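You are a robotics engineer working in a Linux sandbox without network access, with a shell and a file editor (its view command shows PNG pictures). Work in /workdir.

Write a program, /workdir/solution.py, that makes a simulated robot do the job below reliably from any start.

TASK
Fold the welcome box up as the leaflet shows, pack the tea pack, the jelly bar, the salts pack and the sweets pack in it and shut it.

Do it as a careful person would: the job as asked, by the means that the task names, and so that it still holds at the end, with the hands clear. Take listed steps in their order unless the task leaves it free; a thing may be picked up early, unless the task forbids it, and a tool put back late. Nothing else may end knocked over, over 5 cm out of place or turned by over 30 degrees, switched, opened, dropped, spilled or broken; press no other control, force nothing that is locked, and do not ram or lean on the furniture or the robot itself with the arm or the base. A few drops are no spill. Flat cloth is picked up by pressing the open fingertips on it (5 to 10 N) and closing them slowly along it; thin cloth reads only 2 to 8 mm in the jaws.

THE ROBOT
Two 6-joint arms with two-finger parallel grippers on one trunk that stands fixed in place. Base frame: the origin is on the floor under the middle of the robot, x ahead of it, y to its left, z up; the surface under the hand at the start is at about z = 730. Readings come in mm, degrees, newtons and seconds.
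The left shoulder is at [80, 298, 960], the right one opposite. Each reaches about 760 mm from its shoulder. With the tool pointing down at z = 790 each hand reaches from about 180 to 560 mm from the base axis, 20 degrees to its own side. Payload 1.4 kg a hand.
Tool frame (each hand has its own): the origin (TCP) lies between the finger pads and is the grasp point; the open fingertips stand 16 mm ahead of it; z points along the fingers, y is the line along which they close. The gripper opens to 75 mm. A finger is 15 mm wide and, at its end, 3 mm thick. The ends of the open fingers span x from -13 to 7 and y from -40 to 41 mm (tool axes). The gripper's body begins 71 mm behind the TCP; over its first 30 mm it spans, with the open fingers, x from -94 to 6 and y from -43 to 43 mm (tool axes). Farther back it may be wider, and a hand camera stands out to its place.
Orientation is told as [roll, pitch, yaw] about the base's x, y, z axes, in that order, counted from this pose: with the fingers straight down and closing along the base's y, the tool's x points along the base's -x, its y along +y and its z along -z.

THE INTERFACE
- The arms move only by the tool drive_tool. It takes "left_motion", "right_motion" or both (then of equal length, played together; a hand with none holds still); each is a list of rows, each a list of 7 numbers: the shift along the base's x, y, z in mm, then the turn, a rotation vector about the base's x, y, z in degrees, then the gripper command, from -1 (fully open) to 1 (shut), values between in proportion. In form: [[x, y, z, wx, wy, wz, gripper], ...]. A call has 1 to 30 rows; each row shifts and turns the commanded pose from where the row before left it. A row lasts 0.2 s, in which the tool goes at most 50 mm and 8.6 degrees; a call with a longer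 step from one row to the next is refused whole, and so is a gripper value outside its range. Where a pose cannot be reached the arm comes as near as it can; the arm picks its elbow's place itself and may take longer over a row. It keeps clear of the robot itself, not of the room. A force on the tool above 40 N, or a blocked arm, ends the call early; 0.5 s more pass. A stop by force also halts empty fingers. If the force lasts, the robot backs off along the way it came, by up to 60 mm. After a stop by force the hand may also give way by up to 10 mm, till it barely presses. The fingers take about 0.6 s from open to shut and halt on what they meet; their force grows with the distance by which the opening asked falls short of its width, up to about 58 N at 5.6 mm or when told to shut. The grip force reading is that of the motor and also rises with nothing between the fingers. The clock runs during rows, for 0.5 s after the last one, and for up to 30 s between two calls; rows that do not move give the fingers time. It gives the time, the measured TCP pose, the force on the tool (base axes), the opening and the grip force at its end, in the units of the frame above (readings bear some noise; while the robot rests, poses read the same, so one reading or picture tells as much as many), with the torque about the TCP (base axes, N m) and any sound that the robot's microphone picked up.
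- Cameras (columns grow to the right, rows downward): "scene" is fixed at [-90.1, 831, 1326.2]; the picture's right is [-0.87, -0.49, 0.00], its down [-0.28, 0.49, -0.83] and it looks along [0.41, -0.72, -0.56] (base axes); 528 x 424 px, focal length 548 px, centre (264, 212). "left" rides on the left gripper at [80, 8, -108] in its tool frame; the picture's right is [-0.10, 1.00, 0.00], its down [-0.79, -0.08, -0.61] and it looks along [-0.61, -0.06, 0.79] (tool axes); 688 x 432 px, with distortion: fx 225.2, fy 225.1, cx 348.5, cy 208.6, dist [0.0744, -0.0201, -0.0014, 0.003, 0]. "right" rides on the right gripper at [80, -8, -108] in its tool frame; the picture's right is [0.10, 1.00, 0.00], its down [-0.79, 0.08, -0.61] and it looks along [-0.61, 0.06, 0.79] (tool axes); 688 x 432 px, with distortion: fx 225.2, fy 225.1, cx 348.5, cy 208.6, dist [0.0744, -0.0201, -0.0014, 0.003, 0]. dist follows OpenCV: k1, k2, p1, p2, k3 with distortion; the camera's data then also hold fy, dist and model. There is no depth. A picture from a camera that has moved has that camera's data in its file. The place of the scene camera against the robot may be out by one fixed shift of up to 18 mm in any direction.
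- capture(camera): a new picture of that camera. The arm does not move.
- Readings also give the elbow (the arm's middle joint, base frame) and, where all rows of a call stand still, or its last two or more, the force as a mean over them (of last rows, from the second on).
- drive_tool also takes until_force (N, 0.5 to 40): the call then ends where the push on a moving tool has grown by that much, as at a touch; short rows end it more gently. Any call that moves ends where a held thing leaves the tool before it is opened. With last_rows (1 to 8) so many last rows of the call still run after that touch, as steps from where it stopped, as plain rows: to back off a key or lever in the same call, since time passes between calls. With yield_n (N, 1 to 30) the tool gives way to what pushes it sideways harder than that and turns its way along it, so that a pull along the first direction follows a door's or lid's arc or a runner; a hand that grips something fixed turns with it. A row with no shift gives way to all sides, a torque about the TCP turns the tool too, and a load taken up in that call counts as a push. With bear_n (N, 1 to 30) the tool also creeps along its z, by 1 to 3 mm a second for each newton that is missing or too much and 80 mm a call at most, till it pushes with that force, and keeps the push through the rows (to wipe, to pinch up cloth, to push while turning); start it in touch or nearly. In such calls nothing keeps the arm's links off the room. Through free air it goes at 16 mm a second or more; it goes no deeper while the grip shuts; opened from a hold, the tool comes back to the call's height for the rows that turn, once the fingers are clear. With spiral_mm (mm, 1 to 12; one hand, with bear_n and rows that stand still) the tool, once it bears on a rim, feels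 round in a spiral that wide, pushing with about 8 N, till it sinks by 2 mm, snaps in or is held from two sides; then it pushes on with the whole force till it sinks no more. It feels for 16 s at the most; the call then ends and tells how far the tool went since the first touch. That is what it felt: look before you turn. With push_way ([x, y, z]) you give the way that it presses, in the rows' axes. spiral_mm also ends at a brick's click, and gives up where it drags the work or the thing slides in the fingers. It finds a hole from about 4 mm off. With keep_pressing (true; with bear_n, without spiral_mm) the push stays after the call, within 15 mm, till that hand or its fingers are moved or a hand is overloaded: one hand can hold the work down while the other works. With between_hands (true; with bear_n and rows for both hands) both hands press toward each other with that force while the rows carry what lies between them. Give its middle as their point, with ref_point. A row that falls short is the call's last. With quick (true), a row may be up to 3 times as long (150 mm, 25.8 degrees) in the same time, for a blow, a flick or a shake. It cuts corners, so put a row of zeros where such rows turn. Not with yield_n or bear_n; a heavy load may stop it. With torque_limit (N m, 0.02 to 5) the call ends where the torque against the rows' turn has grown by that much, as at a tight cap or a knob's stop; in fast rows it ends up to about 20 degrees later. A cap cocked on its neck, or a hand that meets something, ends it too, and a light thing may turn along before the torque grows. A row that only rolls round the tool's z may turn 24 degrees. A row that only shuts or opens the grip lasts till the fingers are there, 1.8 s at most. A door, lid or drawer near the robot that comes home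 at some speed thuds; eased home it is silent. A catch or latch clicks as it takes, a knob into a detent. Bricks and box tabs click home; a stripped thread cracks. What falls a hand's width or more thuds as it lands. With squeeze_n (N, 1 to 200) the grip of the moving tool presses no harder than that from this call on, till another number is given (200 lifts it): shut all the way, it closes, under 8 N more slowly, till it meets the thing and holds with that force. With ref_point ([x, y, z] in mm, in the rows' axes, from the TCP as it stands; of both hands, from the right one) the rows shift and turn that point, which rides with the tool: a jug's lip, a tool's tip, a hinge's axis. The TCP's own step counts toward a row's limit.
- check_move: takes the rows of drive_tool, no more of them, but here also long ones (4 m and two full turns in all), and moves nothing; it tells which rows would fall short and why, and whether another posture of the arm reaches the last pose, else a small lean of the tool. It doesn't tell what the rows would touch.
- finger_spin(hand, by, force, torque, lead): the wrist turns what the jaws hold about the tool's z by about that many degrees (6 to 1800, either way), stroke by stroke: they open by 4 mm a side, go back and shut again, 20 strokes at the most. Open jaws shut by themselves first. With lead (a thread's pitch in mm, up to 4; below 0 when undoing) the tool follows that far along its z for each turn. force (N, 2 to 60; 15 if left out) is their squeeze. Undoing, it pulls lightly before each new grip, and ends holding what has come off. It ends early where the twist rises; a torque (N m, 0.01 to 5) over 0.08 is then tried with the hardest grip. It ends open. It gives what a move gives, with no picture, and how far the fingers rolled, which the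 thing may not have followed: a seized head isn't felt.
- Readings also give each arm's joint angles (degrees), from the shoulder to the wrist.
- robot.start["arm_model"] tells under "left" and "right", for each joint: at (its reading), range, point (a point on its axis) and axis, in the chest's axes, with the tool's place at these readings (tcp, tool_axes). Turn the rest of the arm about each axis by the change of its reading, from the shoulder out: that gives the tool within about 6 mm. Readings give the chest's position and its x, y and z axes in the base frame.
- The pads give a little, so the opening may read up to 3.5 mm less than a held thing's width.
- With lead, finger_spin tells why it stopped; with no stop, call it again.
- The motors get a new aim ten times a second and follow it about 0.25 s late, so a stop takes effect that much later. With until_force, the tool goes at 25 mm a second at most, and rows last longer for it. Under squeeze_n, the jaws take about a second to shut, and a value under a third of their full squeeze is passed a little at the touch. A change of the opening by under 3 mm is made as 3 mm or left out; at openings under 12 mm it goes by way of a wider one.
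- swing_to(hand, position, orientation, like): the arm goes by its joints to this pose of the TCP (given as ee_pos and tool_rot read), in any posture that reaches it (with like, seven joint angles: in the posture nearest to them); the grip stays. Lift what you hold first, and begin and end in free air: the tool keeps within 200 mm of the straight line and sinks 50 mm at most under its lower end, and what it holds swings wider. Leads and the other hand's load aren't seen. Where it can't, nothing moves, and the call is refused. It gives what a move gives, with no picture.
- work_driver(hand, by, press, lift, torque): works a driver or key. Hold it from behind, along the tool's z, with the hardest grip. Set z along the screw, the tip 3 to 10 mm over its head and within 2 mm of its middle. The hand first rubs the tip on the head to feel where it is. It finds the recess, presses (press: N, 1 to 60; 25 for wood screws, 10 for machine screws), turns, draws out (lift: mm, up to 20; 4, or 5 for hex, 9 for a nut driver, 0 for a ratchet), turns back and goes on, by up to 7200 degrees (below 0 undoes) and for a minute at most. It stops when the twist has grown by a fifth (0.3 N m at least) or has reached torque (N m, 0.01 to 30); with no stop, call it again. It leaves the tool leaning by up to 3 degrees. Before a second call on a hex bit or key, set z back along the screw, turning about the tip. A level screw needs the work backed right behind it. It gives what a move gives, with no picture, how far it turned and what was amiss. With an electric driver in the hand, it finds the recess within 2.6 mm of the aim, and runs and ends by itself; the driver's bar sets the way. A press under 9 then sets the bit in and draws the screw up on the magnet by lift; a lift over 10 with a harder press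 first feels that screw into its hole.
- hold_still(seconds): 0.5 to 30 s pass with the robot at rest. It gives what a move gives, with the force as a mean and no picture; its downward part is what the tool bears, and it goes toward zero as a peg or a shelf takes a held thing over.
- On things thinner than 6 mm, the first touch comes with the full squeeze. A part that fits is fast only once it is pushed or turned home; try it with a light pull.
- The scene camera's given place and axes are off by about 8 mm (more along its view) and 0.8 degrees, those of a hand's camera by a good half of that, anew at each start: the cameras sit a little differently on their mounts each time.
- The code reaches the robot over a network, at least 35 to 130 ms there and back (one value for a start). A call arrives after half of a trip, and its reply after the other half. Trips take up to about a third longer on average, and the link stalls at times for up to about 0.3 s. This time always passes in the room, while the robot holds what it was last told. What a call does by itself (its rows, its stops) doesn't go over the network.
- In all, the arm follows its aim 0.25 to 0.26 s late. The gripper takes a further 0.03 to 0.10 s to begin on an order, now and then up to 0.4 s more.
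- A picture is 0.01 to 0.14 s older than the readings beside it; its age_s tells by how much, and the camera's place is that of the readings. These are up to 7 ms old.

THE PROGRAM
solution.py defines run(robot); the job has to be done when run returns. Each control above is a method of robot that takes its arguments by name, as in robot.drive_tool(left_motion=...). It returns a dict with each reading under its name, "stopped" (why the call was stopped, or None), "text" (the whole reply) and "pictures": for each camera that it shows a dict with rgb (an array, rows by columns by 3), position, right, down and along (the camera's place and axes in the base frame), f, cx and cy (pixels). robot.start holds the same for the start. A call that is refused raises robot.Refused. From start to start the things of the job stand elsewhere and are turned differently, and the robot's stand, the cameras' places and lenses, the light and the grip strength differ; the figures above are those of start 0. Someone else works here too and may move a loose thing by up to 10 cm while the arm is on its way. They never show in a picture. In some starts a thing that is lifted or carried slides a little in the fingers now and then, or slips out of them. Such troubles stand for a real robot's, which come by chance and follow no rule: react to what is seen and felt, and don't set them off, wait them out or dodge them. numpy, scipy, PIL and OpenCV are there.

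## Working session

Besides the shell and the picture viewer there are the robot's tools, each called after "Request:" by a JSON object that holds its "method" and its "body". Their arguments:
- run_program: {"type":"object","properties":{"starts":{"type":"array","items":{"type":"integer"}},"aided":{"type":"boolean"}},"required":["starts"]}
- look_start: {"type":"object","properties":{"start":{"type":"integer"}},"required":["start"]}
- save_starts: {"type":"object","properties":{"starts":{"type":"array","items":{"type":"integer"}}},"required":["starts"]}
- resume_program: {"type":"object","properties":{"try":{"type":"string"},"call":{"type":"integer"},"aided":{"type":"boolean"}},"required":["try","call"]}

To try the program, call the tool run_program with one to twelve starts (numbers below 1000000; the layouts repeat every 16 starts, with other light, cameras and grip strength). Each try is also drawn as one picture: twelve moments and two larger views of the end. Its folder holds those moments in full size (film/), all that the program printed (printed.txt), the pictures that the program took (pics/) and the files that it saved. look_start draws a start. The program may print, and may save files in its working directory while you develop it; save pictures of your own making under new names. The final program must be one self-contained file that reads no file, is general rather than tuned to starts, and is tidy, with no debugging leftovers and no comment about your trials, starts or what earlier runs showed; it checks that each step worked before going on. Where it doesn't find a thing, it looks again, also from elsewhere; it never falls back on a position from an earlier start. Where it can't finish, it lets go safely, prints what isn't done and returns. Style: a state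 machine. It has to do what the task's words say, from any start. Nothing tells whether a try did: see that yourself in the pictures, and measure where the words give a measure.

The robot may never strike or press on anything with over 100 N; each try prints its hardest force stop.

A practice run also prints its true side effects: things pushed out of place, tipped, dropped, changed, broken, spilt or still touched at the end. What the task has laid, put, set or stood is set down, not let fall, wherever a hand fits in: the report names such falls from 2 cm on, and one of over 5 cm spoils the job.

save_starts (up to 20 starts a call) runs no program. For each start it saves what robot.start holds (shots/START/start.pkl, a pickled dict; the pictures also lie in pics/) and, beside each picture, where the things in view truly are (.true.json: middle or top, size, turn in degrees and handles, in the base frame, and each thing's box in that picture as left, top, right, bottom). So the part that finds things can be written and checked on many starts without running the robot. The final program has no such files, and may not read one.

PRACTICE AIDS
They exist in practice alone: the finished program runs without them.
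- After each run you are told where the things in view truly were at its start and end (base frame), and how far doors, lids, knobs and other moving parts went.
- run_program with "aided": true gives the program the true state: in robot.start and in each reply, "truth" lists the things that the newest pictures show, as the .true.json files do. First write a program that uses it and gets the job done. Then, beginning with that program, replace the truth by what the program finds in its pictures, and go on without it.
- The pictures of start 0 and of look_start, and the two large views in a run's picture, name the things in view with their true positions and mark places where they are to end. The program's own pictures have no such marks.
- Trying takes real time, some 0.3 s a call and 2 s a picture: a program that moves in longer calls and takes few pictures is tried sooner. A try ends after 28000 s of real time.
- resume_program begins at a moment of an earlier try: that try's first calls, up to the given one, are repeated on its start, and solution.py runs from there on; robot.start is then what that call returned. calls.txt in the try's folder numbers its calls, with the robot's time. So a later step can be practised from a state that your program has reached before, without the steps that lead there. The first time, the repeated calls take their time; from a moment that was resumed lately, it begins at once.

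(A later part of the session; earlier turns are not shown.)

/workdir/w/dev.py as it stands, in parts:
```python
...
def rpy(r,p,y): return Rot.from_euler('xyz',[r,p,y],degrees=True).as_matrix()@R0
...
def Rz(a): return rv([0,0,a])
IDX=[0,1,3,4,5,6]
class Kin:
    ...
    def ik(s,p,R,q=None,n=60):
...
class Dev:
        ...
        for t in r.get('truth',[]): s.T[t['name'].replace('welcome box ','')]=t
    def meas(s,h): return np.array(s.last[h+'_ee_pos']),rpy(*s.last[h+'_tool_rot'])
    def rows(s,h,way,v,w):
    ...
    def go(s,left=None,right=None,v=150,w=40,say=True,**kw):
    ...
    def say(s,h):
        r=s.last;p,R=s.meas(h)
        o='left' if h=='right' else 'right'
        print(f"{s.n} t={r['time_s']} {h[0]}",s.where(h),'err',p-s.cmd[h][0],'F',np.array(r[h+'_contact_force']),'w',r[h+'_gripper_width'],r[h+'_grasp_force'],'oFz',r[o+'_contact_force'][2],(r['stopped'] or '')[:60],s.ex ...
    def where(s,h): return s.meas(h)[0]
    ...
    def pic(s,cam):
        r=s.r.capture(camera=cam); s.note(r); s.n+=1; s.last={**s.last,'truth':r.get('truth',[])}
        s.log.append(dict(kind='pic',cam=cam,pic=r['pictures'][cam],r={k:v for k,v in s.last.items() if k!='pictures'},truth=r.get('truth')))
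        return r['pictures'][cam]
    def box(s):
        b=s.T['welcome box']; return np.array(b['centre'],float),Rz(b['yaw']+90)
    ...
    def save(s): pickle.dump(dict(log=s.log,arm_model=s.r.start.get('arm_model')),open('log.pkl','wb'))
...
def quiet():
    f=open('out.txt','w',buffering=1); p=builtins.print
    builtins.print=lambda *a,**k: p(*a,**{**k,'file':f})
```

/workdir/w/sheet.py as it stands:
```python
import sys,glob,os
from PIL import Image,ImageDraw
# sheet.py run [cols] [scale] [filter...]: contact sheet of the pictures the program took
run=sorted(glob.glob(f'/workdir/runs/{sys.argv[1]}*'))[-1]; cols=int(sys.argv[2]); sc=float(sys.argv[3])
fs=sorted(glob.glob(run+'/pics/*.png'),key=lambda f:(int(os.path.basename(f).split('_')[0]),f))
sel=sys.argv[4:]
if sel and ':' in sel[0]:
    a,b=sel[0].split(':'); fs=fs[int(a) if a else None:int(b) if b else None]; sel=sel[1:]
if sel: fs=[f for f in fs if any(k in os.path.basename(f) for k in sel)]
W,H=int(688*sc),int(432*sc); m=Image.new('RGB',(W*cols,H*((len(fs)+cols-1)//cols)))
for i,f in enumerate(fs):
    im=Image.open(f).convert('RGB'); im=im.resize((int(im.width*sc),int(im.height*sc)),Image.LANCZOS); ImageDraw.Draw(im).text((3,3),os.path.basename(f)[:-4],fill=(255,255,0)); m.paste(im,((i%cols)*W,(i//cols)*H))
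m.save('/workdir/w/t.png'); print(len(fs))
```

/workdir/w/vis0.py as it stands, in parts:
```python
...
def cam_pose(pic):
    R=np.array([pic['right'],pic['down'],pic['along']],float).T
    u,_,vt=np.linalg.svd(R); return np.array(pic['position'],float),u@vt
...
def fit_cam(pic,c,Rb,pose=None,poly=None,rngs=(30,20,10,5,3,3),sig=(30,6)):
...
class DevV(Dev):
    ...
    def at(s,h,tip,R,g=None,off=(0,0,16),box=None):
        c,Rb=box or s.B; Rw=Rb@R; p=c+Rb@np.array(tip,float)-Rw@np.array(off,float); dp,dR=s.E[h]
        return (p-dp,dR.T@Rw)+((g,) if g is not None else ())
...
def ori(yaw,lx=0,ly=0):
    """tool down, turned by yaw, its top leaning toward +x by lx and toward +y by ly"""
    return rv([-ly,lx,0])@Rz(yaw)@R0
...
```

View /workdir/w/t.png

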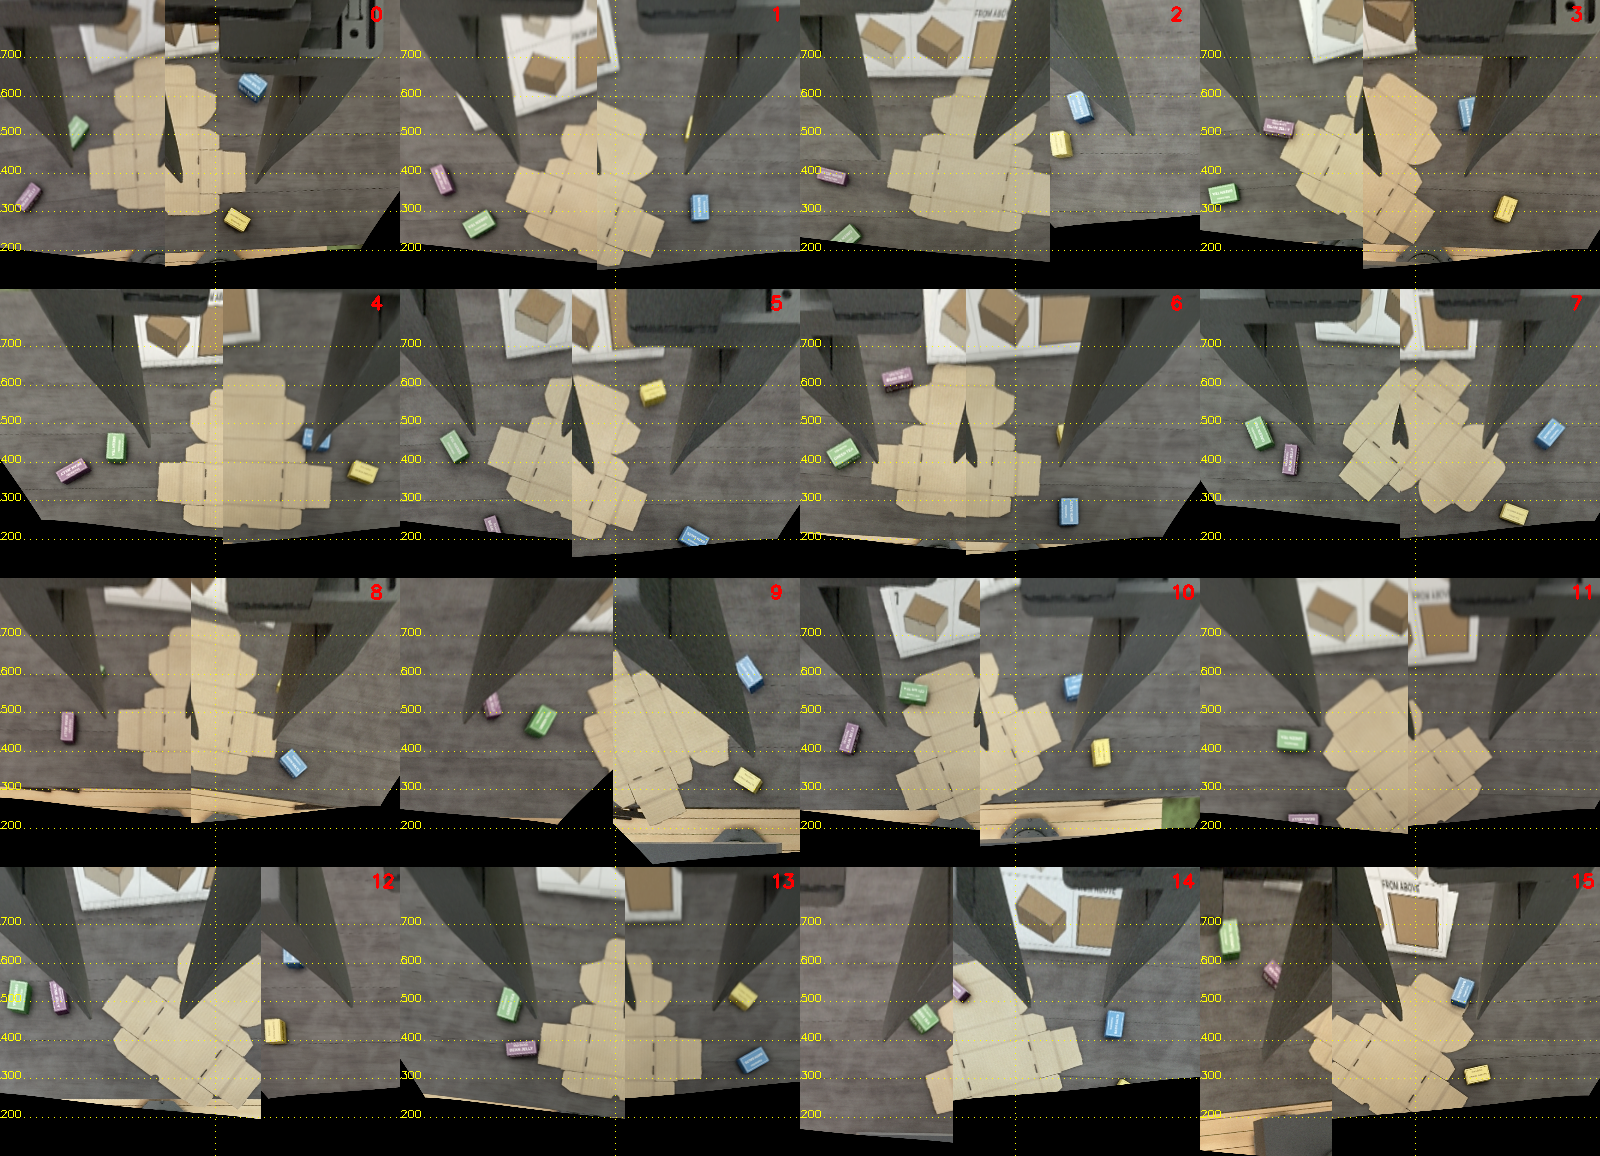

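```bash
cd /workdir; cat > solution.py <<'E'
import sys; sys.path.insert(0,'/workdir/w')
from vis0 import *
def run(robot):
    quiet(); d=DevV(robot); d.B=d.box(); t0=time.time()
    K={h:Kin(robot.start['arm_model'][h]) for h in('left','right')}
    poses=[((0,120,120),0,0,0),((0,120,120),0,-25,0),((0,90,30),0,-25,0),((0,200,30),0,-25,0),((0,210,30),0,0,6),((0,210,30),0,0,45),((0,210,30),0,-25,45),((0,210,30),0,-25,20),
      ((120,135,30),0,-25,45),((160,135,30),0,-25,6),((56,112,130),-90,0,25),((0,60,60),-90,0,25),((0,60,30),-45,-15,15),((-113,60,30),-90,-6,25),((-113,60,30),-90,-40,20),((-50,60,60),-90,-20,0),((0,60,100),-90,0,0),
      ((30,78,130),15,-30,-8),((0,150,150),-30,-10,10),((0,250,60),-60,0,0),((0,250,60),45,0,0),((0,120,120),0,0,0),((0,90,30),0,-25,0)]
    park={'left':(np.array([330,330,900.]),ori(0,-10,0),-1),'right':(np.array([330,-330,900.]),ori(0,-10,0),-1)}
    d.go(left=[park['left']],right=[park['right']],v=200)
    for h,s in(('left',1),('right',-1)):
        for P,yaw,lx,ly in poses:
            w=d.at(h,np.array(P)*[1,s,1],ori(yaw*s,lx,ly*s),-1)
            q,e,r=K[h].ik(w[0],w[1],np.array(d.last[h+'_joint angles'])[IDX])
            if e>.5 or r>.3: print('skip',P); continue
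            d.go(**{h:[w]},v=200); d.pic(h)
        d.go(**{h:[park[h]]},v=200)
    # side views of the right gripper
    d.go(left=[(np.array([360,130,830.]),ori(-90,0,15),-1)],right=[(np.array([360,-80,800.]),ori(0,0,0),-1)],v=200); d.pic('left')
    d.go(right=[(np.array([360,-60,800.]),ori(45,0,0),-1)],v=200); d.pic('left')
    d.go(right=[(np.array([360,-100,800.]),ori(90,0,-25),-1)],v=200); d.pic('left')
    d.go(right=[(np.array([360,-100,800.]),ori(90,0,-25),1)]*5,v=200); d.pic('left'); d.pic('right')
    print('real',time.time()-t0)
    d.save()
E
```

```text
(no output)
```

Request:
{"method": "run_program", "body": {"starts": [13,29,45], "aided": true}}

```text
start 13: the program ran to its end; ended at 106 s after 104 calls; force stops 0; side effects: none; picture: runs/012_start13/film.png
truly, at the start (base frame, mm): welcome box middle [361.0, -5.0, 731.0], turned -91.0 degrees; tea pack middle [442.0, 287.0, 738.0], turned -10.0 degrees; welcome box inside top [365.0, -6.0, 732.0], turned -91.0 degrees; jelly bar middle [342.0, 247.0, 738.0], turned -78.0 degrees; salts pack middle [350.0, -344.0, 738.0], turned 119.0 degrees; sweets pack middle [513.0, -325.0, 738.0], turned 50.0 degrees; welcome box right wall top middle [358.0, -158.0, 731.0], turned to 0.0 degrees (shut 90.0, open 0.0); welcome box right outer wall middle [359.0, -127.0, 731.0], turned to -0.0 degrees (shut 90.0, open 0.0); welcome box right inner wall middle [358.0, -189.0, 731.0], turned to 0.0 degrees (shut 90.0, open 0.0); welcome box right back ear middle [442.0, -122.0, 731.0], turned to 0.0 degrees (shut 90.0, open 0.0); welcome box right front ear middle [276.0, -120.0, 731.0], turned to -0.0 degrees (shut 90.0, open 0.0); welcome box left front ear middle [280.0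, 111.0, 731.0], turned to -0.0 degrees (shut 90.0, open 0.0); welcome box left outer wall middle [363.0, 116.0, 731.0], turned to -0.0 degrees (shut 90.0, open 0.0); welcome box left wall top middle [363.0, 147.0, 731.0], turned to 0.0 degrees (shut 90.0, open 0.0); welcome box left inner wall middle [364.0, 178.0, 731.0], turned to 0.0 degrees (shut 90.0, open 0.0); welcome box back wall middle [445.0, -7.0, 731.0], turned to -0.0 degrees (shut 90.0, open 0.0)
truly, at the end (base frame, mm): welcome box middle [378.0, -43.0, 731.0], turned -99.0 degrees; tea pack middle [442.0, 287.0, 738.0], turned -10.0 degrees; welcome box inside top [382.0, -43.0, 732.0], turned -99.0 degrees; jelly bar middle [436.0, 201.0, 739.0], turned -84.0 degrees; salts pack middle [350.0, -344.0, 738.0], turned 119.0 degrees; welcome box right outer wall middle [360.0, -163.0, 731.0], turned to -0.0 degrees (shut 90.0, open 0.0); welcome box left inner wall middle [405.0, 139.0, 731.0], turned to -0.0 degrees (shut 90.0, open 0.0); welcome box right wall top middle [355.0, -194.0, 731.0], turned to -0.0 degrees (shut 90.0, open 0.0); welcome box left wall top middle [401.0, 109.0, 731.0], turned to -0.0 degrees (shut 90.0, open 0.0); welcome box right front ear middle [279.0, -144.0, 731.0], turned to 0.1 degrees (shut 90.0, open 0.0); welcome box front wall middle [295.0, -30.0, 731.0], turned to 0.0 degrees (shut 90.0, open 0.0); welcome box right back ear middle [443.0, -169.0, 731.0], turned to 0.0 degrees (shut 90.0, open 0.0); welcome box back wall middle [462.0, -55.0, 731.0], turned to -0.0 degrees (shut 90.0, open 0.0); welcome box left outer wall middle [396.0, 78.0, 731.0], turned to 0.0 degrees (shut 90.0, open 0.0); welcome box left front ear middle [313.0, 84.0, 731.0], turned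 to 0.0 degrees (shut 90.0, open 0.0); welcome box right inner wall middle [351.0, -224.0, 731.0], turned to 0.0 degrees (shut 90.0, open 0.0)
truly, parts that move: welcome box right wall top turns from 90 (shut) to 0 (open) degrees: 0 at the start, 0 to 0 on the way, -0 at the end; welcome box right outer wall turns from 90 (shut) to 0 (open) degrees: -0 at the start, -0 to -0 on the way, -0 at the end; welcome box right inner wall turns from 90 (shut) to 0 (open) degrees: 0 at the start, 0 to 0 on the way, 0 at the end; welcome box right back ear turns from 90 (shut) to 0 (open) degrees: 0 at the start, 0 to 0 on the way, 0 at the end; welcome box right front ear turns from 90 (shut) to 0 (open) degrees: -0 at the start, -0 to 0.1 on the way, 0.1 at the end; welcome box left front ear turns from 90 (shut) to 0 (open) degrees: -0 at the start, -0 to -0 on the way, 0 at the end; welcome box left outer wall turns from 90 (shut) to 0 (open) degrees: -0 at the start, -0 to -0 on the way, 0 at the end; welcome box left wall top turns from 90 (shut) to 0 (open) degrees: 0 at the start, 0 to 0 on the way, -0 at the end

start 29: the program ran to its end; ended at 103 s after 104 calls; force stops 0; side effects: none; picture: runs/012_start29/film.png
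truly, at the start (base frame, mm): welcome box middle [361.0, -5.0, 731.0], turned -91.0 degrees; tea pack middle [442.0, 287.0, 738.0], turned -10.0 degrees; welcome box inside top [365.0, -6.0, 732.0], turned -91.0 degrees; jelly bar middle [342.0, 247.0, 738.0], turned -78.0 degrees; salts pack middle [350.0, -344.0, 738.0], turned 119.0 degrees; sweets pack middle [513.0, -325.0, 738.0], turned 50.0 degrees; welcome box left inner wall middle [364.0, 178.0, 731.0], turned to 0.0 degrees (shut 90.0, open 0.0); welcome box left wall top middle [363.0, 147.0, 731.0], turned to 0.0 degrees (shut 90.0, open 0.0); welcome box left outer wall middle [363.0, 116.0, 731.0], turned to -0.0 degrees (shut 90.0, open 0.0); welcome box left front ear middle [280.0, 111.0, 731.0], turned to -0.0 degrees (shut 90.0, open 0.0); welcome box left back ear middle [446.0, 109.0, 731.0], turned to 0.0 degrees (shut 90.0, open 0.0); welcome box left lid wing middle [532.0, 98.0, 731.0], turned to 0.0 degrees (shut 90.0, open 0.0); welcome box front wall middle [277.0, -4.0, 731.0], turned to 0.0 degrees (shut 90.0, open 0.0); welcome box back wall middle [445.0, -7.0, 731.0], turned to -0.0 degrees (shut 90.0, open 0.0); welcome box right front ear middle [276.0, -120.0, 731.0], turned to -0.0 degrees (shut 90.0, open 0.0); welcome box right wall top middle [358.0, -158.0, 731.0], turned to 0.0 degrees (shut 90.0, open 0.0)
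truly, at the end (base frame, mm): welcome box middle [377.0, -41.0, 731.0], turned -98.0 degrees; tea pack middle [442.0, 287.0, 738.0], turned -10.0 degrees; welcome box inside top [381.0, -41.0, 732.0], turned -98.0 degrees; jelly bar middle [429.0, 204.0, 738.0], turned -82.0 degrees; salts pack middle [350.0, -344.0, 738.0], turned 119.0 degrees; sweets pack middle [513.0, -325.0, 738.0], turned 50.0 degrees; welcome box right outer wall middle [360.0, -162.0, 731.0], turned to -0.0 degrees (shut 90.0, open 0.0); welcome box left inner wall middle [402.0, 141.0, 731.0], turned to -0.1 degrees (shut 90.0, open 0.0); welcome box right wall top middle [355.0, -192.0, 731.0], turned to -0.0 degrees (shut 90.0, open 0.0); welcome box left wall top middle [398.0, 111.0, 731.0], turned to -0.0 degrees (shut 90.0, open 0.0); welcome box right front ear middle [279.0, -144.0, 731.0], turned to 0.0 degrees (shut 90.0, open 0.0); welcome box right back ear middle [443.0, -167.0, 731.0], turned to 0.0 degrees (shut 90.0, open 0.0); welcome box front wall middle [293.0, -29.0, 731.0], turned to 0.0 degrees (shut 90.0, open 0.0); welcome box left outer wall middle [394.0, 80.0, 731.0], turned to 0.0 degrees (shut 90.0, open 0.0); welcome box back wall middle [461.0, -53.0, 731.0], turned to -0.0 degrees (shut 90.0, open 0.0); welcome box left front ear middle [311.0, 85.0, 731.0], turned to 0.0 degrees (shut 90.0, open 0.0)
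truly, parts that move: welcome box left inner wall turns from 90 (shut) to 0 (open) degrees: 0 at the start, -0.1 to 0 on the way, -0.1 at the end; welcome box left wall top turns from 90 (shut) to 0 (open) degrees: 0 at the start, 0 to 0 on the way, -0 at the end; welcome box left outer wall turns from 90 (shut) to 0 (open) degrees: -0 at the start, -0 to 0.1 on the way, 0 at the end; welcome box left front ear turns from 90 (shut) to 0 (open) degrees: -0 at the start, -0 to -0 on the way, 0 at the end; welcome box left back ear turns from 90 (shut) to 0 (open) degrees: 0 at the start, 0 to 0 on the way, 0 at the end; welcome box left lid wing turns from 90 (shut) to 0 (open) degrees: 0 at the start, 0 to 0 on the way, 0 at the end; welcome box front wall turns from 90 (shut) to 0 (open) degrees: 0 at the start, 0 to 0 on the way, 0 at the end; welcome box back wall turns from 90 (shut) to 0 (open) degrees: -0 at the start, -0 to -0 on the way, -0 at the end

start 45: the program ran to its end; ended at 100 s after 104 calls; force stops 0; side effects: none; picture: runs/012_start45/film.png
truly, at the start (base frame, mm): welcome box middle [361.0, -5.0, 731.0], turned -91.0 degrees; tea pack middle [442.0, 287.0, 738.0], turned -10.0 degrees; welcome box inside top [365.0, -6.0, 732.0], turned -91.0 degrees; jelly bar middle [342.0, 247.0, 738.0], turned -78.0 degrees; salts pack middle [350.0, -344.0, 738.0], turned 119.0 degrees; sweets pack middle [513.0, -325.0, 738.0], turned 50.0 degrees; welcome box right inner wall middle [358.0, -189.0, 731.0], turned to 0.0 degrees (shut 90.0, open 0.0); welcome box right wall top middle [358.0, -158.0, 731.0], turned to 0.0 degrees (shut 90.0, open 0.0); welcome box left front ear middle [280.0, 111.0, 731.0], turned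 to -0.0 degrees (shut 90.0, open 0.0); welcome box left outer wall middle [363.0, 116.0, 731.0], turned to -0.0 degrees (shut 90.0, open 0.0); welcome box right outer wall middle [359.0, -127.0, 731.0], turned to -0.0 degrees (shut 90.0, open 0.0); welcome box left wall top middle [363.0, 147.0, 731.0], turned to 0.0 degrees (shut 90.0, open 0.0); welcome box left inner wall middle [364.0, 178.0, 731.0], turned to 0.0 degrees (shut 90.0, open 0.0); welcome box right front ear middle [276.0, -120.0, 731.0], turned to -0.0 degrees (shut 90.0, open 0.0); welcome box right back ear middle [442.0, -122.0, 731.0], turned to 0.0 degrees (shut 90.0, open 0.0); welcome box front wall middle [277.0, -4.0, 731.0], turned to 0.0 degrees (shut 90.0, open 0.0)
truly, at the end (base frame, mm): welcome box middle [378.0, -46.0, 731.0], turned -98.0 degrees; tea pack middle [442.0, 287.0, 738.0], turned -10.0 degrees; welcome box inside top [382.0, -46.0, 732.0], turned -98.0 degrees; jelly bar middle [433.0, 199.0, 738.0], turned -85.0 degrees; salts pack middle [350.0, -344.0, 738.0], turned 119.0 degrees; sweets pack middle [513.0, -325.0, 738.0], turned 50.0 degrees; welcome box right outer wall middle [362.0, -167.0, 731.0], turned to -0.0 degrees (shut 90.0, open 0.0); welcome box left inner wall middle [403.0, 136.0, 731.0], turned to -0.0 degrees (shut 90.0, open 0.0); welcome box left wall top middle [399.0, 106.0, 731.0], turned to -0.0 degrees (shut 90.0, open 0.0); welcome box right wall top middle [357.0, -197.0, 731.0], turned to -0.0 degrees (shut 90.0, open 0.0); welcome box front wall middle [295.0, -34.0, 731.0], turned to 0.0 degrees (shut 90.0, open 0.0); welcome box right front ear middle [280.0, -149.0, 731.0], turned to 0.0 degrees (shut 90.0, open 0.0); welcome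 box right back ear middle [445.0, -172.0, 731.0], turned to 0.0 degrees (shut 90.0, open 0.0); welcome box back wall middle [462.0, -57.0, 731.0], turned to -0.0 degrees (shut 90.0, open 0.0); welcome box left outer wall middle [395.0, 75.0, 731.0], turned to 0.0 degrees (shut 90.0, open 0.0); welcome box left front ear middle [312.0, 80.0, 731.0], turned to 0.0 degrees (shut 90.0, open 0.0)
truly, parts that move: welcome box right inner wall turns from 90 (shut) to 0 (open) degrees: 0 at the start, 0 to 0 on the way, 0 at the end; welcome box right wall top turns from 90 (shut) to 0 (open) degrees: 0 at the start, 0 to 0 on the way, -0 at the end; welcome box left front ear turns from 90 (shut) to 0 (open) degrees: -0 at the start, -0 to -0 on the way, 0 at the end; welcome box left outer wall turns from 90 (shut) to 0 (open) degrees: -0 at the start, -0 to 0.1 on the way, 0 at the end; welcome box right outer wall turns from 90 (shut) to 0 (open) degrees: -0 at the start, -0 to -0 on the way, -0 at the end; welcome box left wall top turns from 90 (shut) to 0 (open) degrees: 0 at the start, 0 to 0 on the way, -0 at the end; welcome box left inner wall turns from 90 (shut) to 0 (open) degrees: 0 at the start, 0 to 0 on the way, -0 at the end; welcome box right front ear turns from 90 (shut) to 0 (open) degrees: -0 at the start, -0 to -0 on the way, 0 at the end
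```

```bash
cd /workdir; ls -la --time-style=full-iso runs/01[234]*/log.pkl; tail -n 8 runs/012*/out.txt | cut -c1-200; grep -c . runs/012*/out.txt; grep -E "skip|reach|stopped" runs/01[234]*/out.txt | cut -c1-250; python3 w/sheet.py 012 2 1.0 -5:-1
```

```text
-rw-r--r-- 1 agent agent 45938641 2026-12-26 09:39:47.049501954 +0000 runs/012_start13/log.pkl
-rw-r--r-- 1 agent agent 45938665 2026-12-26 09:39:43.845501837 +0000 runs/012_start29/log.pkl
-rw-r--r-- 1 agent agent 45938586 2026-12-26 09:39:44.749501870 +0000 runs/012_start45/log.pkl
==> runs/012_start13/out.txt <==
93 t=93.2 r [ 10.2 -82.6  36.5] err [9.7 0.2 4.4] F [0.6 0.4 0.2] w 74.9 0.0 oFz 0.2   B[378, -43, 731]-99/0 
95 t=95.4 r [ -16.5 -318.9  156.2] err [ 5.2 -0.6  1.1] F [-2.3  0.6  0.5] w 74.9 0.1 oFz -0.6   B[378, -43, 731]-99/0 
96 t=98.7 l [ -7.6 129.   89.8] err [ 2.5 -0.9  4.3] F [ 0.9  0.2 -0.4] w 74.9 0.1 oFz 0.1   B[378, -43, 731]-99/0 
96 t=98.7 r [  7.2 -67.6  59.1] err [5.8 0.2 4.4] F [0.4 0.6 0.1] w 74.9 0.1 oFz -0.4   B[378, -43, 731]-99/0 
98 t=100.8 r [  4.1 -51.2  58.9] err [ 8.2 -2.2  4.2] F [1.3 0.6 0.2] w 74.9 0.0 oFz 0.1   B[378, -43, 731]-99/0 
100 t=103.0 r [  1.4 -87.6  59.4] err [7.8 0.2 2.9] F [0.2 0.3 1.1] w 74.9 0.1 oFz -0.2   B[378, -43, 731]-99/0 
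102 t=105.2 r [  1.1 -87.7  60.1] err [7.6 0.1 3.6] F [-0.6 -0.3  0.4] w 0.0 40.9 oFz 0.2   B[378, -43, 731]-99/0 
real 204.97961115837097

==> runs/012_start29/out.txt <==
93 t=90.8 r [  5.9 -85.2  34.5] err [ 5.3 -2.5  2.3] F [-0.2  0.   1. ] w 75.0 0.1 oFz -0.2   B[377, -41, 731]-98/0 
95 t=92.9 r [ -18.9 -319.5  159.2] err [ 2.7 -1.3  4. ] F [-0.5  0.2  0.1] w 75.0 0.1 oFz 0.0   B[377, -41, 731]-98/0 
96 t=96.1 l [ -7.2 131.   87.4] err [2.9 1.1 2. ] F [-2.2 -0.4  0. ] w 75.0 0.1 oFz -0.2   B[377, -41, 731]-98/0 
96 t=96.1 r [  4.8 -69.5  57.8] err [ 3.3 -1.8  3. ] F [ 0.7  0.3 -0.2] w 75.0 0.1 oFz 0.0   B[377, -41, 731]-98/0 
98 t=98.0 r [  0.8 -52.2  57.8] err [ 4.9 -3.3  3. ] F [-0.8 -0.3 -0.5] w 75.0 0.0 oFz 0.3   B[377, -41, 731]-98/0 
100 t=100.2 r [ -1.1 -90.5  59.3] err [ 5.5 -2.7  2.7] F [-0.1  0.1  0.1] w 75.0 0.0 oFz 0.6   B[377, -41, 731]-98/0 
102 t=102.9 r [ -1.6 -90.3  59. ] err [ 5.  -2.5  2.3] F [-0.1  0.3  0.1] w 0.0 38.9 oFz 0.6   B[377, -41, 731]-98/0 
real 201.70453882217407

==> runs/012_start45/out.txt <==
93 t=88.6 r [  9.5 -84.9  36.8] err [ 9.  -2.3  4.6] F [ 0.  -0.7  0.7] w 74.9 0.0 oFz 0.8   B[378, -46, 731]-98/0 
95 t=90.7 r [ -13.5 -320.6  158.4] err [ 8.1 -2.5  3.2] F [-1.2  0.9 -0.6] w 74.9 0.0 oFz 0.5   B[378, -46, 731]-98/0 
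96 t=93.7 l [ -7.  129.8  88.3] err [3.  0.  2.9] F [ 1.6 -0.8 -0.9] w 74.9 0.1 oFz 0.5   B[378, -46, 731]-98/0 
96 t=93.7 r [  6.1 -67.   59. ] err [4.6 0.6 4.2] F [-0.5 -0.9  0.5] w 74.9 0.1 oFz -0.9   B[378, -46, 731]-98/0 
98 t=95.6 r [  2.3 -50.5  61. ] err [ 6.6 -1.6  6.2] F [-0.5 -0.7  0.2] w 74.9 0.1 oFz 0.2   B[378, -46, 731]-98/0 
100 t=97.7 r [ -0.2 -88.4  61.2] err [ 6.5 -0.5  4.6] F [-1.3 -0.2  1.1] w 74.9 0.1 oFz 0.1   B[378, -46, 731]-98/0 
102 t=99.8 r [  0.2 -89.3  60.7] err [ 6.9 -1.5  4. ] F [-0.4 -0.1 -0.6] w 0.0 37.4 oFz 0.1   B[378, -46, 731]-98/0 
real 202.50315237045288
runs/012_start13/out.txt:56
runs/012_start29/out.txt:56
runs/012_start45/out.txt:56
runs/012_start13/out.txt:30 t=28.4 l [-115.3   61.7   30.5] err [4.6 3.  3.4] F [-0.2 -0.7 -0.4] w 74.9 0.0 oFz 0.5  ["left hand out of reach, approached as far as the arm can: row 2 (row 2: the arm would meet the robot's body; short by 2.0 mm and 7.
runs/012_start13/out.txt:34 t=31.6 l [ -4.7  59.  104.3] err [2.1 0.3 2.7] F [-1.7  1.4 -0.4] w 74.9 0.1 oFz 0.2  ['left hand out of reach, approached as far as the arm can: row 3 (row 3: joint 4 at its end (1 is at the shoulder); short by 4.0 mm and
runs/012_start13/out.txt:77 t=75.2 r [-111.8  -59.5   29.4] err [ 7.9 -1.1  2.2] F [-0.1  0.4  0.2] w 74.9 0.2 oFz 0.4  ["right hand out of reach, approached as far as the arm can: row 2 (row 2: the arm would meet the robot's body; short by 2.0 mm an
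runs/012_start29/out.txt:30 t=27.1 l [-113.7   62.5   28. ] err [6.2 3.7 0.9] F [ 0.5 -0.7 -0.3] w 75.0 0.0 oFz -0.2  ["left hand out of reach, approached as far as the arm can: row 2 (row 2: the arm would meet the robot's body; short by 2.0 mm and 7
runs/012_start29/out.txt:34 t=30.3 l [ -1.5  59.1 101.9] err [5.2 0.3 0.4] F [ 1.8 -0.8  0.2] w 75.0 0.0 oFz -0.2  ['left hand out of reach, approached as far as the arm can: row 3 (row 3: joint 4 at its end (1 is at the shoulder); short by 4.0 mm an
runs/012_start29/out.txt:77 t=73.3 r [-115.6  -60.8   29.3] err [ 4.5 -2.3  2.2] F [ 0.3  0.2 -0.2] w 75.0 0.0 oFz 0.1  ["right hand out of reach, approached as far as the arm can: row 2 (row 2: the arm would meet the robot's body; short by 2.0 mm an
runs/012_start45/out.txt:30 t=26.8 l [-114.5   62.4   29. ] err [5.3 3.7 1.8] F [-0.4  0.2  0.1] w 74.9 0.2 oFz 0.4  ["left hand out of reach, approached as far as the arm can: row 2 (row 2: the arm would meet the robot's body; short by 2.0 mm and 7.
runs/012_start45/out.txt:34 t=29.7 l [ -2.6  59.5 103.6] err [4.2 0.8 2.1] F [-1.6  1.4 -0.9] w 74.9 0.1 oFz -0.2  ['left hand out of reach, approached as far as the arm can: row 3 (row 3: joint 4 at its end (1 is at the shoulder); short by 3.0 mm an
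runs/012_start45/out.txt:77 t=71.3 r [-114.5  -59.4   29.9] err [ 5.4 -1.   2.8] F [0.8 1.6 0.2] w 74.9 0.1 oFz -0.1  ["right hand out of reach, approached as far as the arm can: row 2 (row 2: the arm would meet the robot's body; short by 2.0 mm and 
4
```

View /workdir/w/t.png

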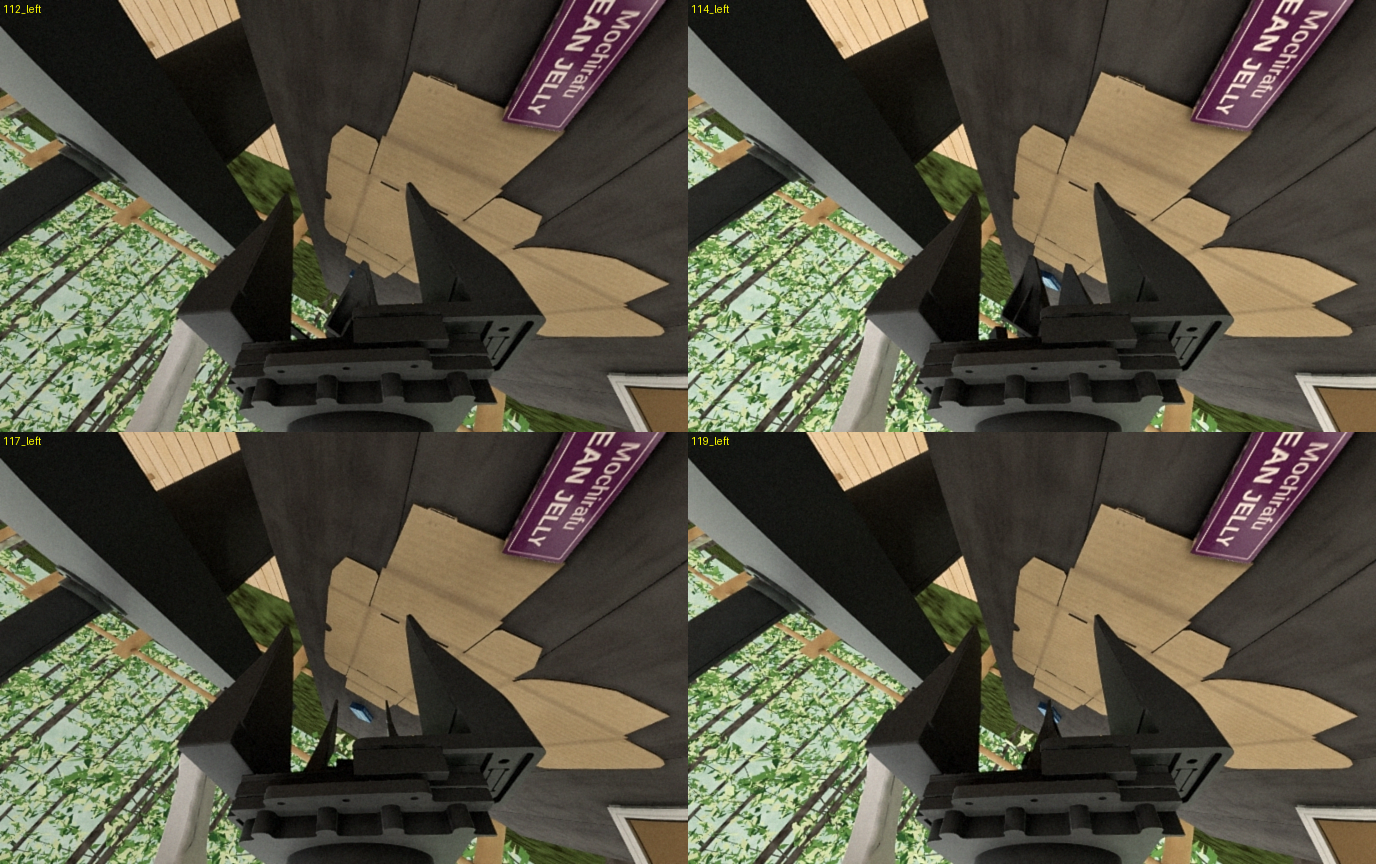

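```bash
cd /workdir; head -32 runs/012_start13/out.txt | grep -o "^[0-9]* \|B\[.*" | paste - - | tr '\n' ';'; df -h /workdir | tail -1
```

```text
1 	B[361, -5, 731]-91/0 ;1 	B[361, -5, 731]-91/0 ;2 	B[361, -5, 731]-91/0 ;4 	B[361, -5, 731]-91/0 ;6 	B[361, -5, 731]-91/0 ;8 	B[361, -5, 731]-91/0 ;10 	B[361, -5, 731]-91/0 ;12 	B[361, -6, 731]-91/0 ;14 	B[362, -8, 731]-91/0 ;16 	B[362, -8, 731]-91/0 ;18 	B[378, -43, 731]-99/0 ;20 	B[378, -43, 731]-99/0 ;22 	B[378, -43, 731]-99/0 ;24 	B[378, -43, 731]-99/0 ;26 	B[378, -43, 731]-99/0 ;28 	B[378, -43, 731]-99/0 ;30 	B[378, -43, 731]-99/0 ;32 	B[378, -43, 731]-99/0 ;34 	B[378, -43, 731]-99/0 ;36 	B[378, -43, 731]-99/0 ;38 	B[378, -43, 731]-99/0 ;40 	B[378, -43, 731]-99/0 ;42 	B[378, -43, 731]-99/0 ;44 	B[378, -43, 731]-99/0 ;46 	B[378, -43, 731]-99/0 ;48 	B[378, -43, 731]-99/0 ;49 	B[378, -43, 731]-99/0 ;51 	B[378, -43, 731]-99/0 ;53 	B[378, -43, 731]-99/0 ;55 	B[378, -43, 731]-99/0 ;57 	B[378, -43, 731]-99/0 ;59 	B[378, -43, 731]-99/0 ;/dev/vda        252G  1.9G   80G   3% /
```

```bash
cd /workdir; cat > w/t5.py <<'E'
import sys; sys.path.insert(0,'/workdir/w')
from vis0 import *
out={}
for st in(13,29,45):
    L=pickle.load(open(f'runs/012_start{st}/log.pkl','rb')); D=[];E={h:(np.zeros(3),np.eye(3)) for h in('left','right')}
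    for e in L['log']:
        if e['kind']!='pic': continue
        b=[t for t in e['truth'] if t['name']=='welcome box']
        if not b: continue
        b=b[0]; c=np.array(b['centre'],float);Rb=Rz(b['yaw']+90); h=e['cam']; pic=e['pic']; r=e['r']
        p=np.array(r[h+'_ee_pos']); c0,Rc=cam_pose(pic); dp,dR=E[h]
        best=None
        for init in[(c0,Rc),(p+dp+dR@(c0-p),dR@Rc)]:
            ps,x,n,er=fit_cam(pic,c,Rb,init,rngs=(30,20,10,5,3,2,2))
            if best is None or n/(er+.1)>best[1]/(best[2]+.1): best=(ps,n,er)
        ps,n,er=best
        dR=ps[1]@Rc.T
        if n>100 and er<.35: E[h]=(ps[0]+dR@(p-c0)-p,dR)
        D.append(dict(h=h,q=np.array(r[h+'_joint angles'])[IDX],p=p,R=rpy(*r[h+'_tool_rot']),c0=c0,Rc=Rc,ps=ps,n=n,er=er,c=c,Rb=Rb,F=r[h+'_contact_force']))
    out[st]=(L['arm_model'],D)
    print(st,[(d['n'],round(d['er'],2)) for d in D].__repr__().replace('np.int64','').replace('np.float64','').replace('(','').replace(')',''))
pickle.dump(out,open('w/cal.pkl','wb'))
E
time python3 w/t5.py
```

```text
13 [259, 0.36, 219, 0.22, 185, 0.21, 112, 0.12, 118, 0.19, 218, 0.25, 196, 0.11, 194, 0.15, 172, 0.11, 125, 0.13, 295, 0.19, 254, 0.2, 192, 0.15, 171, 0.27, 231, 0.15, 209, 0.32, 238, 0.28, 198, 0.16, 311, 0.22, 169, 0.18, 116, 0.21, 255, 0.26, 204, 0.17, 285, 0.31, 247, 0.3, 176, 0.23, 200, 0.26, 198, 0.26, 253, 0.17, 212, 0.11, 200, 0.17, 138, 0.12, 122, 0.12, 218, 0.24, 160, 0.14, 200, 0.3, 111, 0.09, 138, 0.17, 136, 0.14, 134, 0.16, 195, 0.22, 257, 0.26, 171, 0.25, 161, 0.16, 230, 0.32, 181, 0.16, 272, 0.24, 259, 0.21, 271, 0.21, 275, 0.22, 137, 0.26]
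29 [272, 0.36, 249, 0.28, 217, 0.25, 132, 0.2, 150, 0.21, 224, 0.24, 211, 0.16, 227, 0.21, 182, 0.13, 135, 0.14, 304, 0.21, 262, 0.18, 244, 0.39, 195, 0.13, 224, 0.13, 223, 0.27, 221, 0.21, 204, 0.17, 322, 0.2, 150, 0.12, 122, 0.22, 254, 0.26, 243, 0.18, 274, 0.32, 240, 0.36, 202, 0.24, 201, 0.24, 191, 0.31, 248, 0.25, 227, 0.16, 220, 0.23, 161, 0.21, 131, 0.18, 233, 0.29, 174, 0.33, 233, 0.25, 148, 0.12, 163, 0.15, 159, 0.33, 155, 0.23, 192, 0.18, 256, 0.29, 172, 0.23, 171, 0.16, 226, 0.28, 206, 0.2, 289, 0.23, 275, 0.22, 287, 0.21, 289, 0.23, 179, 0.26]
45 [252, 0.34, 227, 0.25, 191, 0.2, 112, 0.13, 112, 0.16, 223, 0.24, 194, 0.11, 186, 0.13, 171, 0.1, 126, 0.14, 292, 0.19, 247, 0.18, 217, 0.31, 166, 0.21, 217, 0.15, 218, 0.26, 241, 0.25, 198, 0.17, 308, 0.24, 180, 0.19, 112, 0.09, 250, 0.3, 205, 0.16, 272, 0.31, 237, 0.27, 165, 0.16, 175, 0.2, 162, 0.18, 233, 0.13, 213, 0.09, 204, 0.14, 127, 0.1, 112, 0.12, 197, 0.09, 134, 0.11, 182, 0.24, 103, 0.06, 112, 0.1, 105, 0.08, 127, 0.14, 179, 0.16, 242, 0.21, 148, 0.22, 152, 0.1, 232, 0.26, 168, 0.16, 268, 0.21, 266, 0.2, 267, 0.19, 276, 0.22, 125, 0.19]
real	0m19.314s
user	0m18.596s
sys	0m0.123s
```

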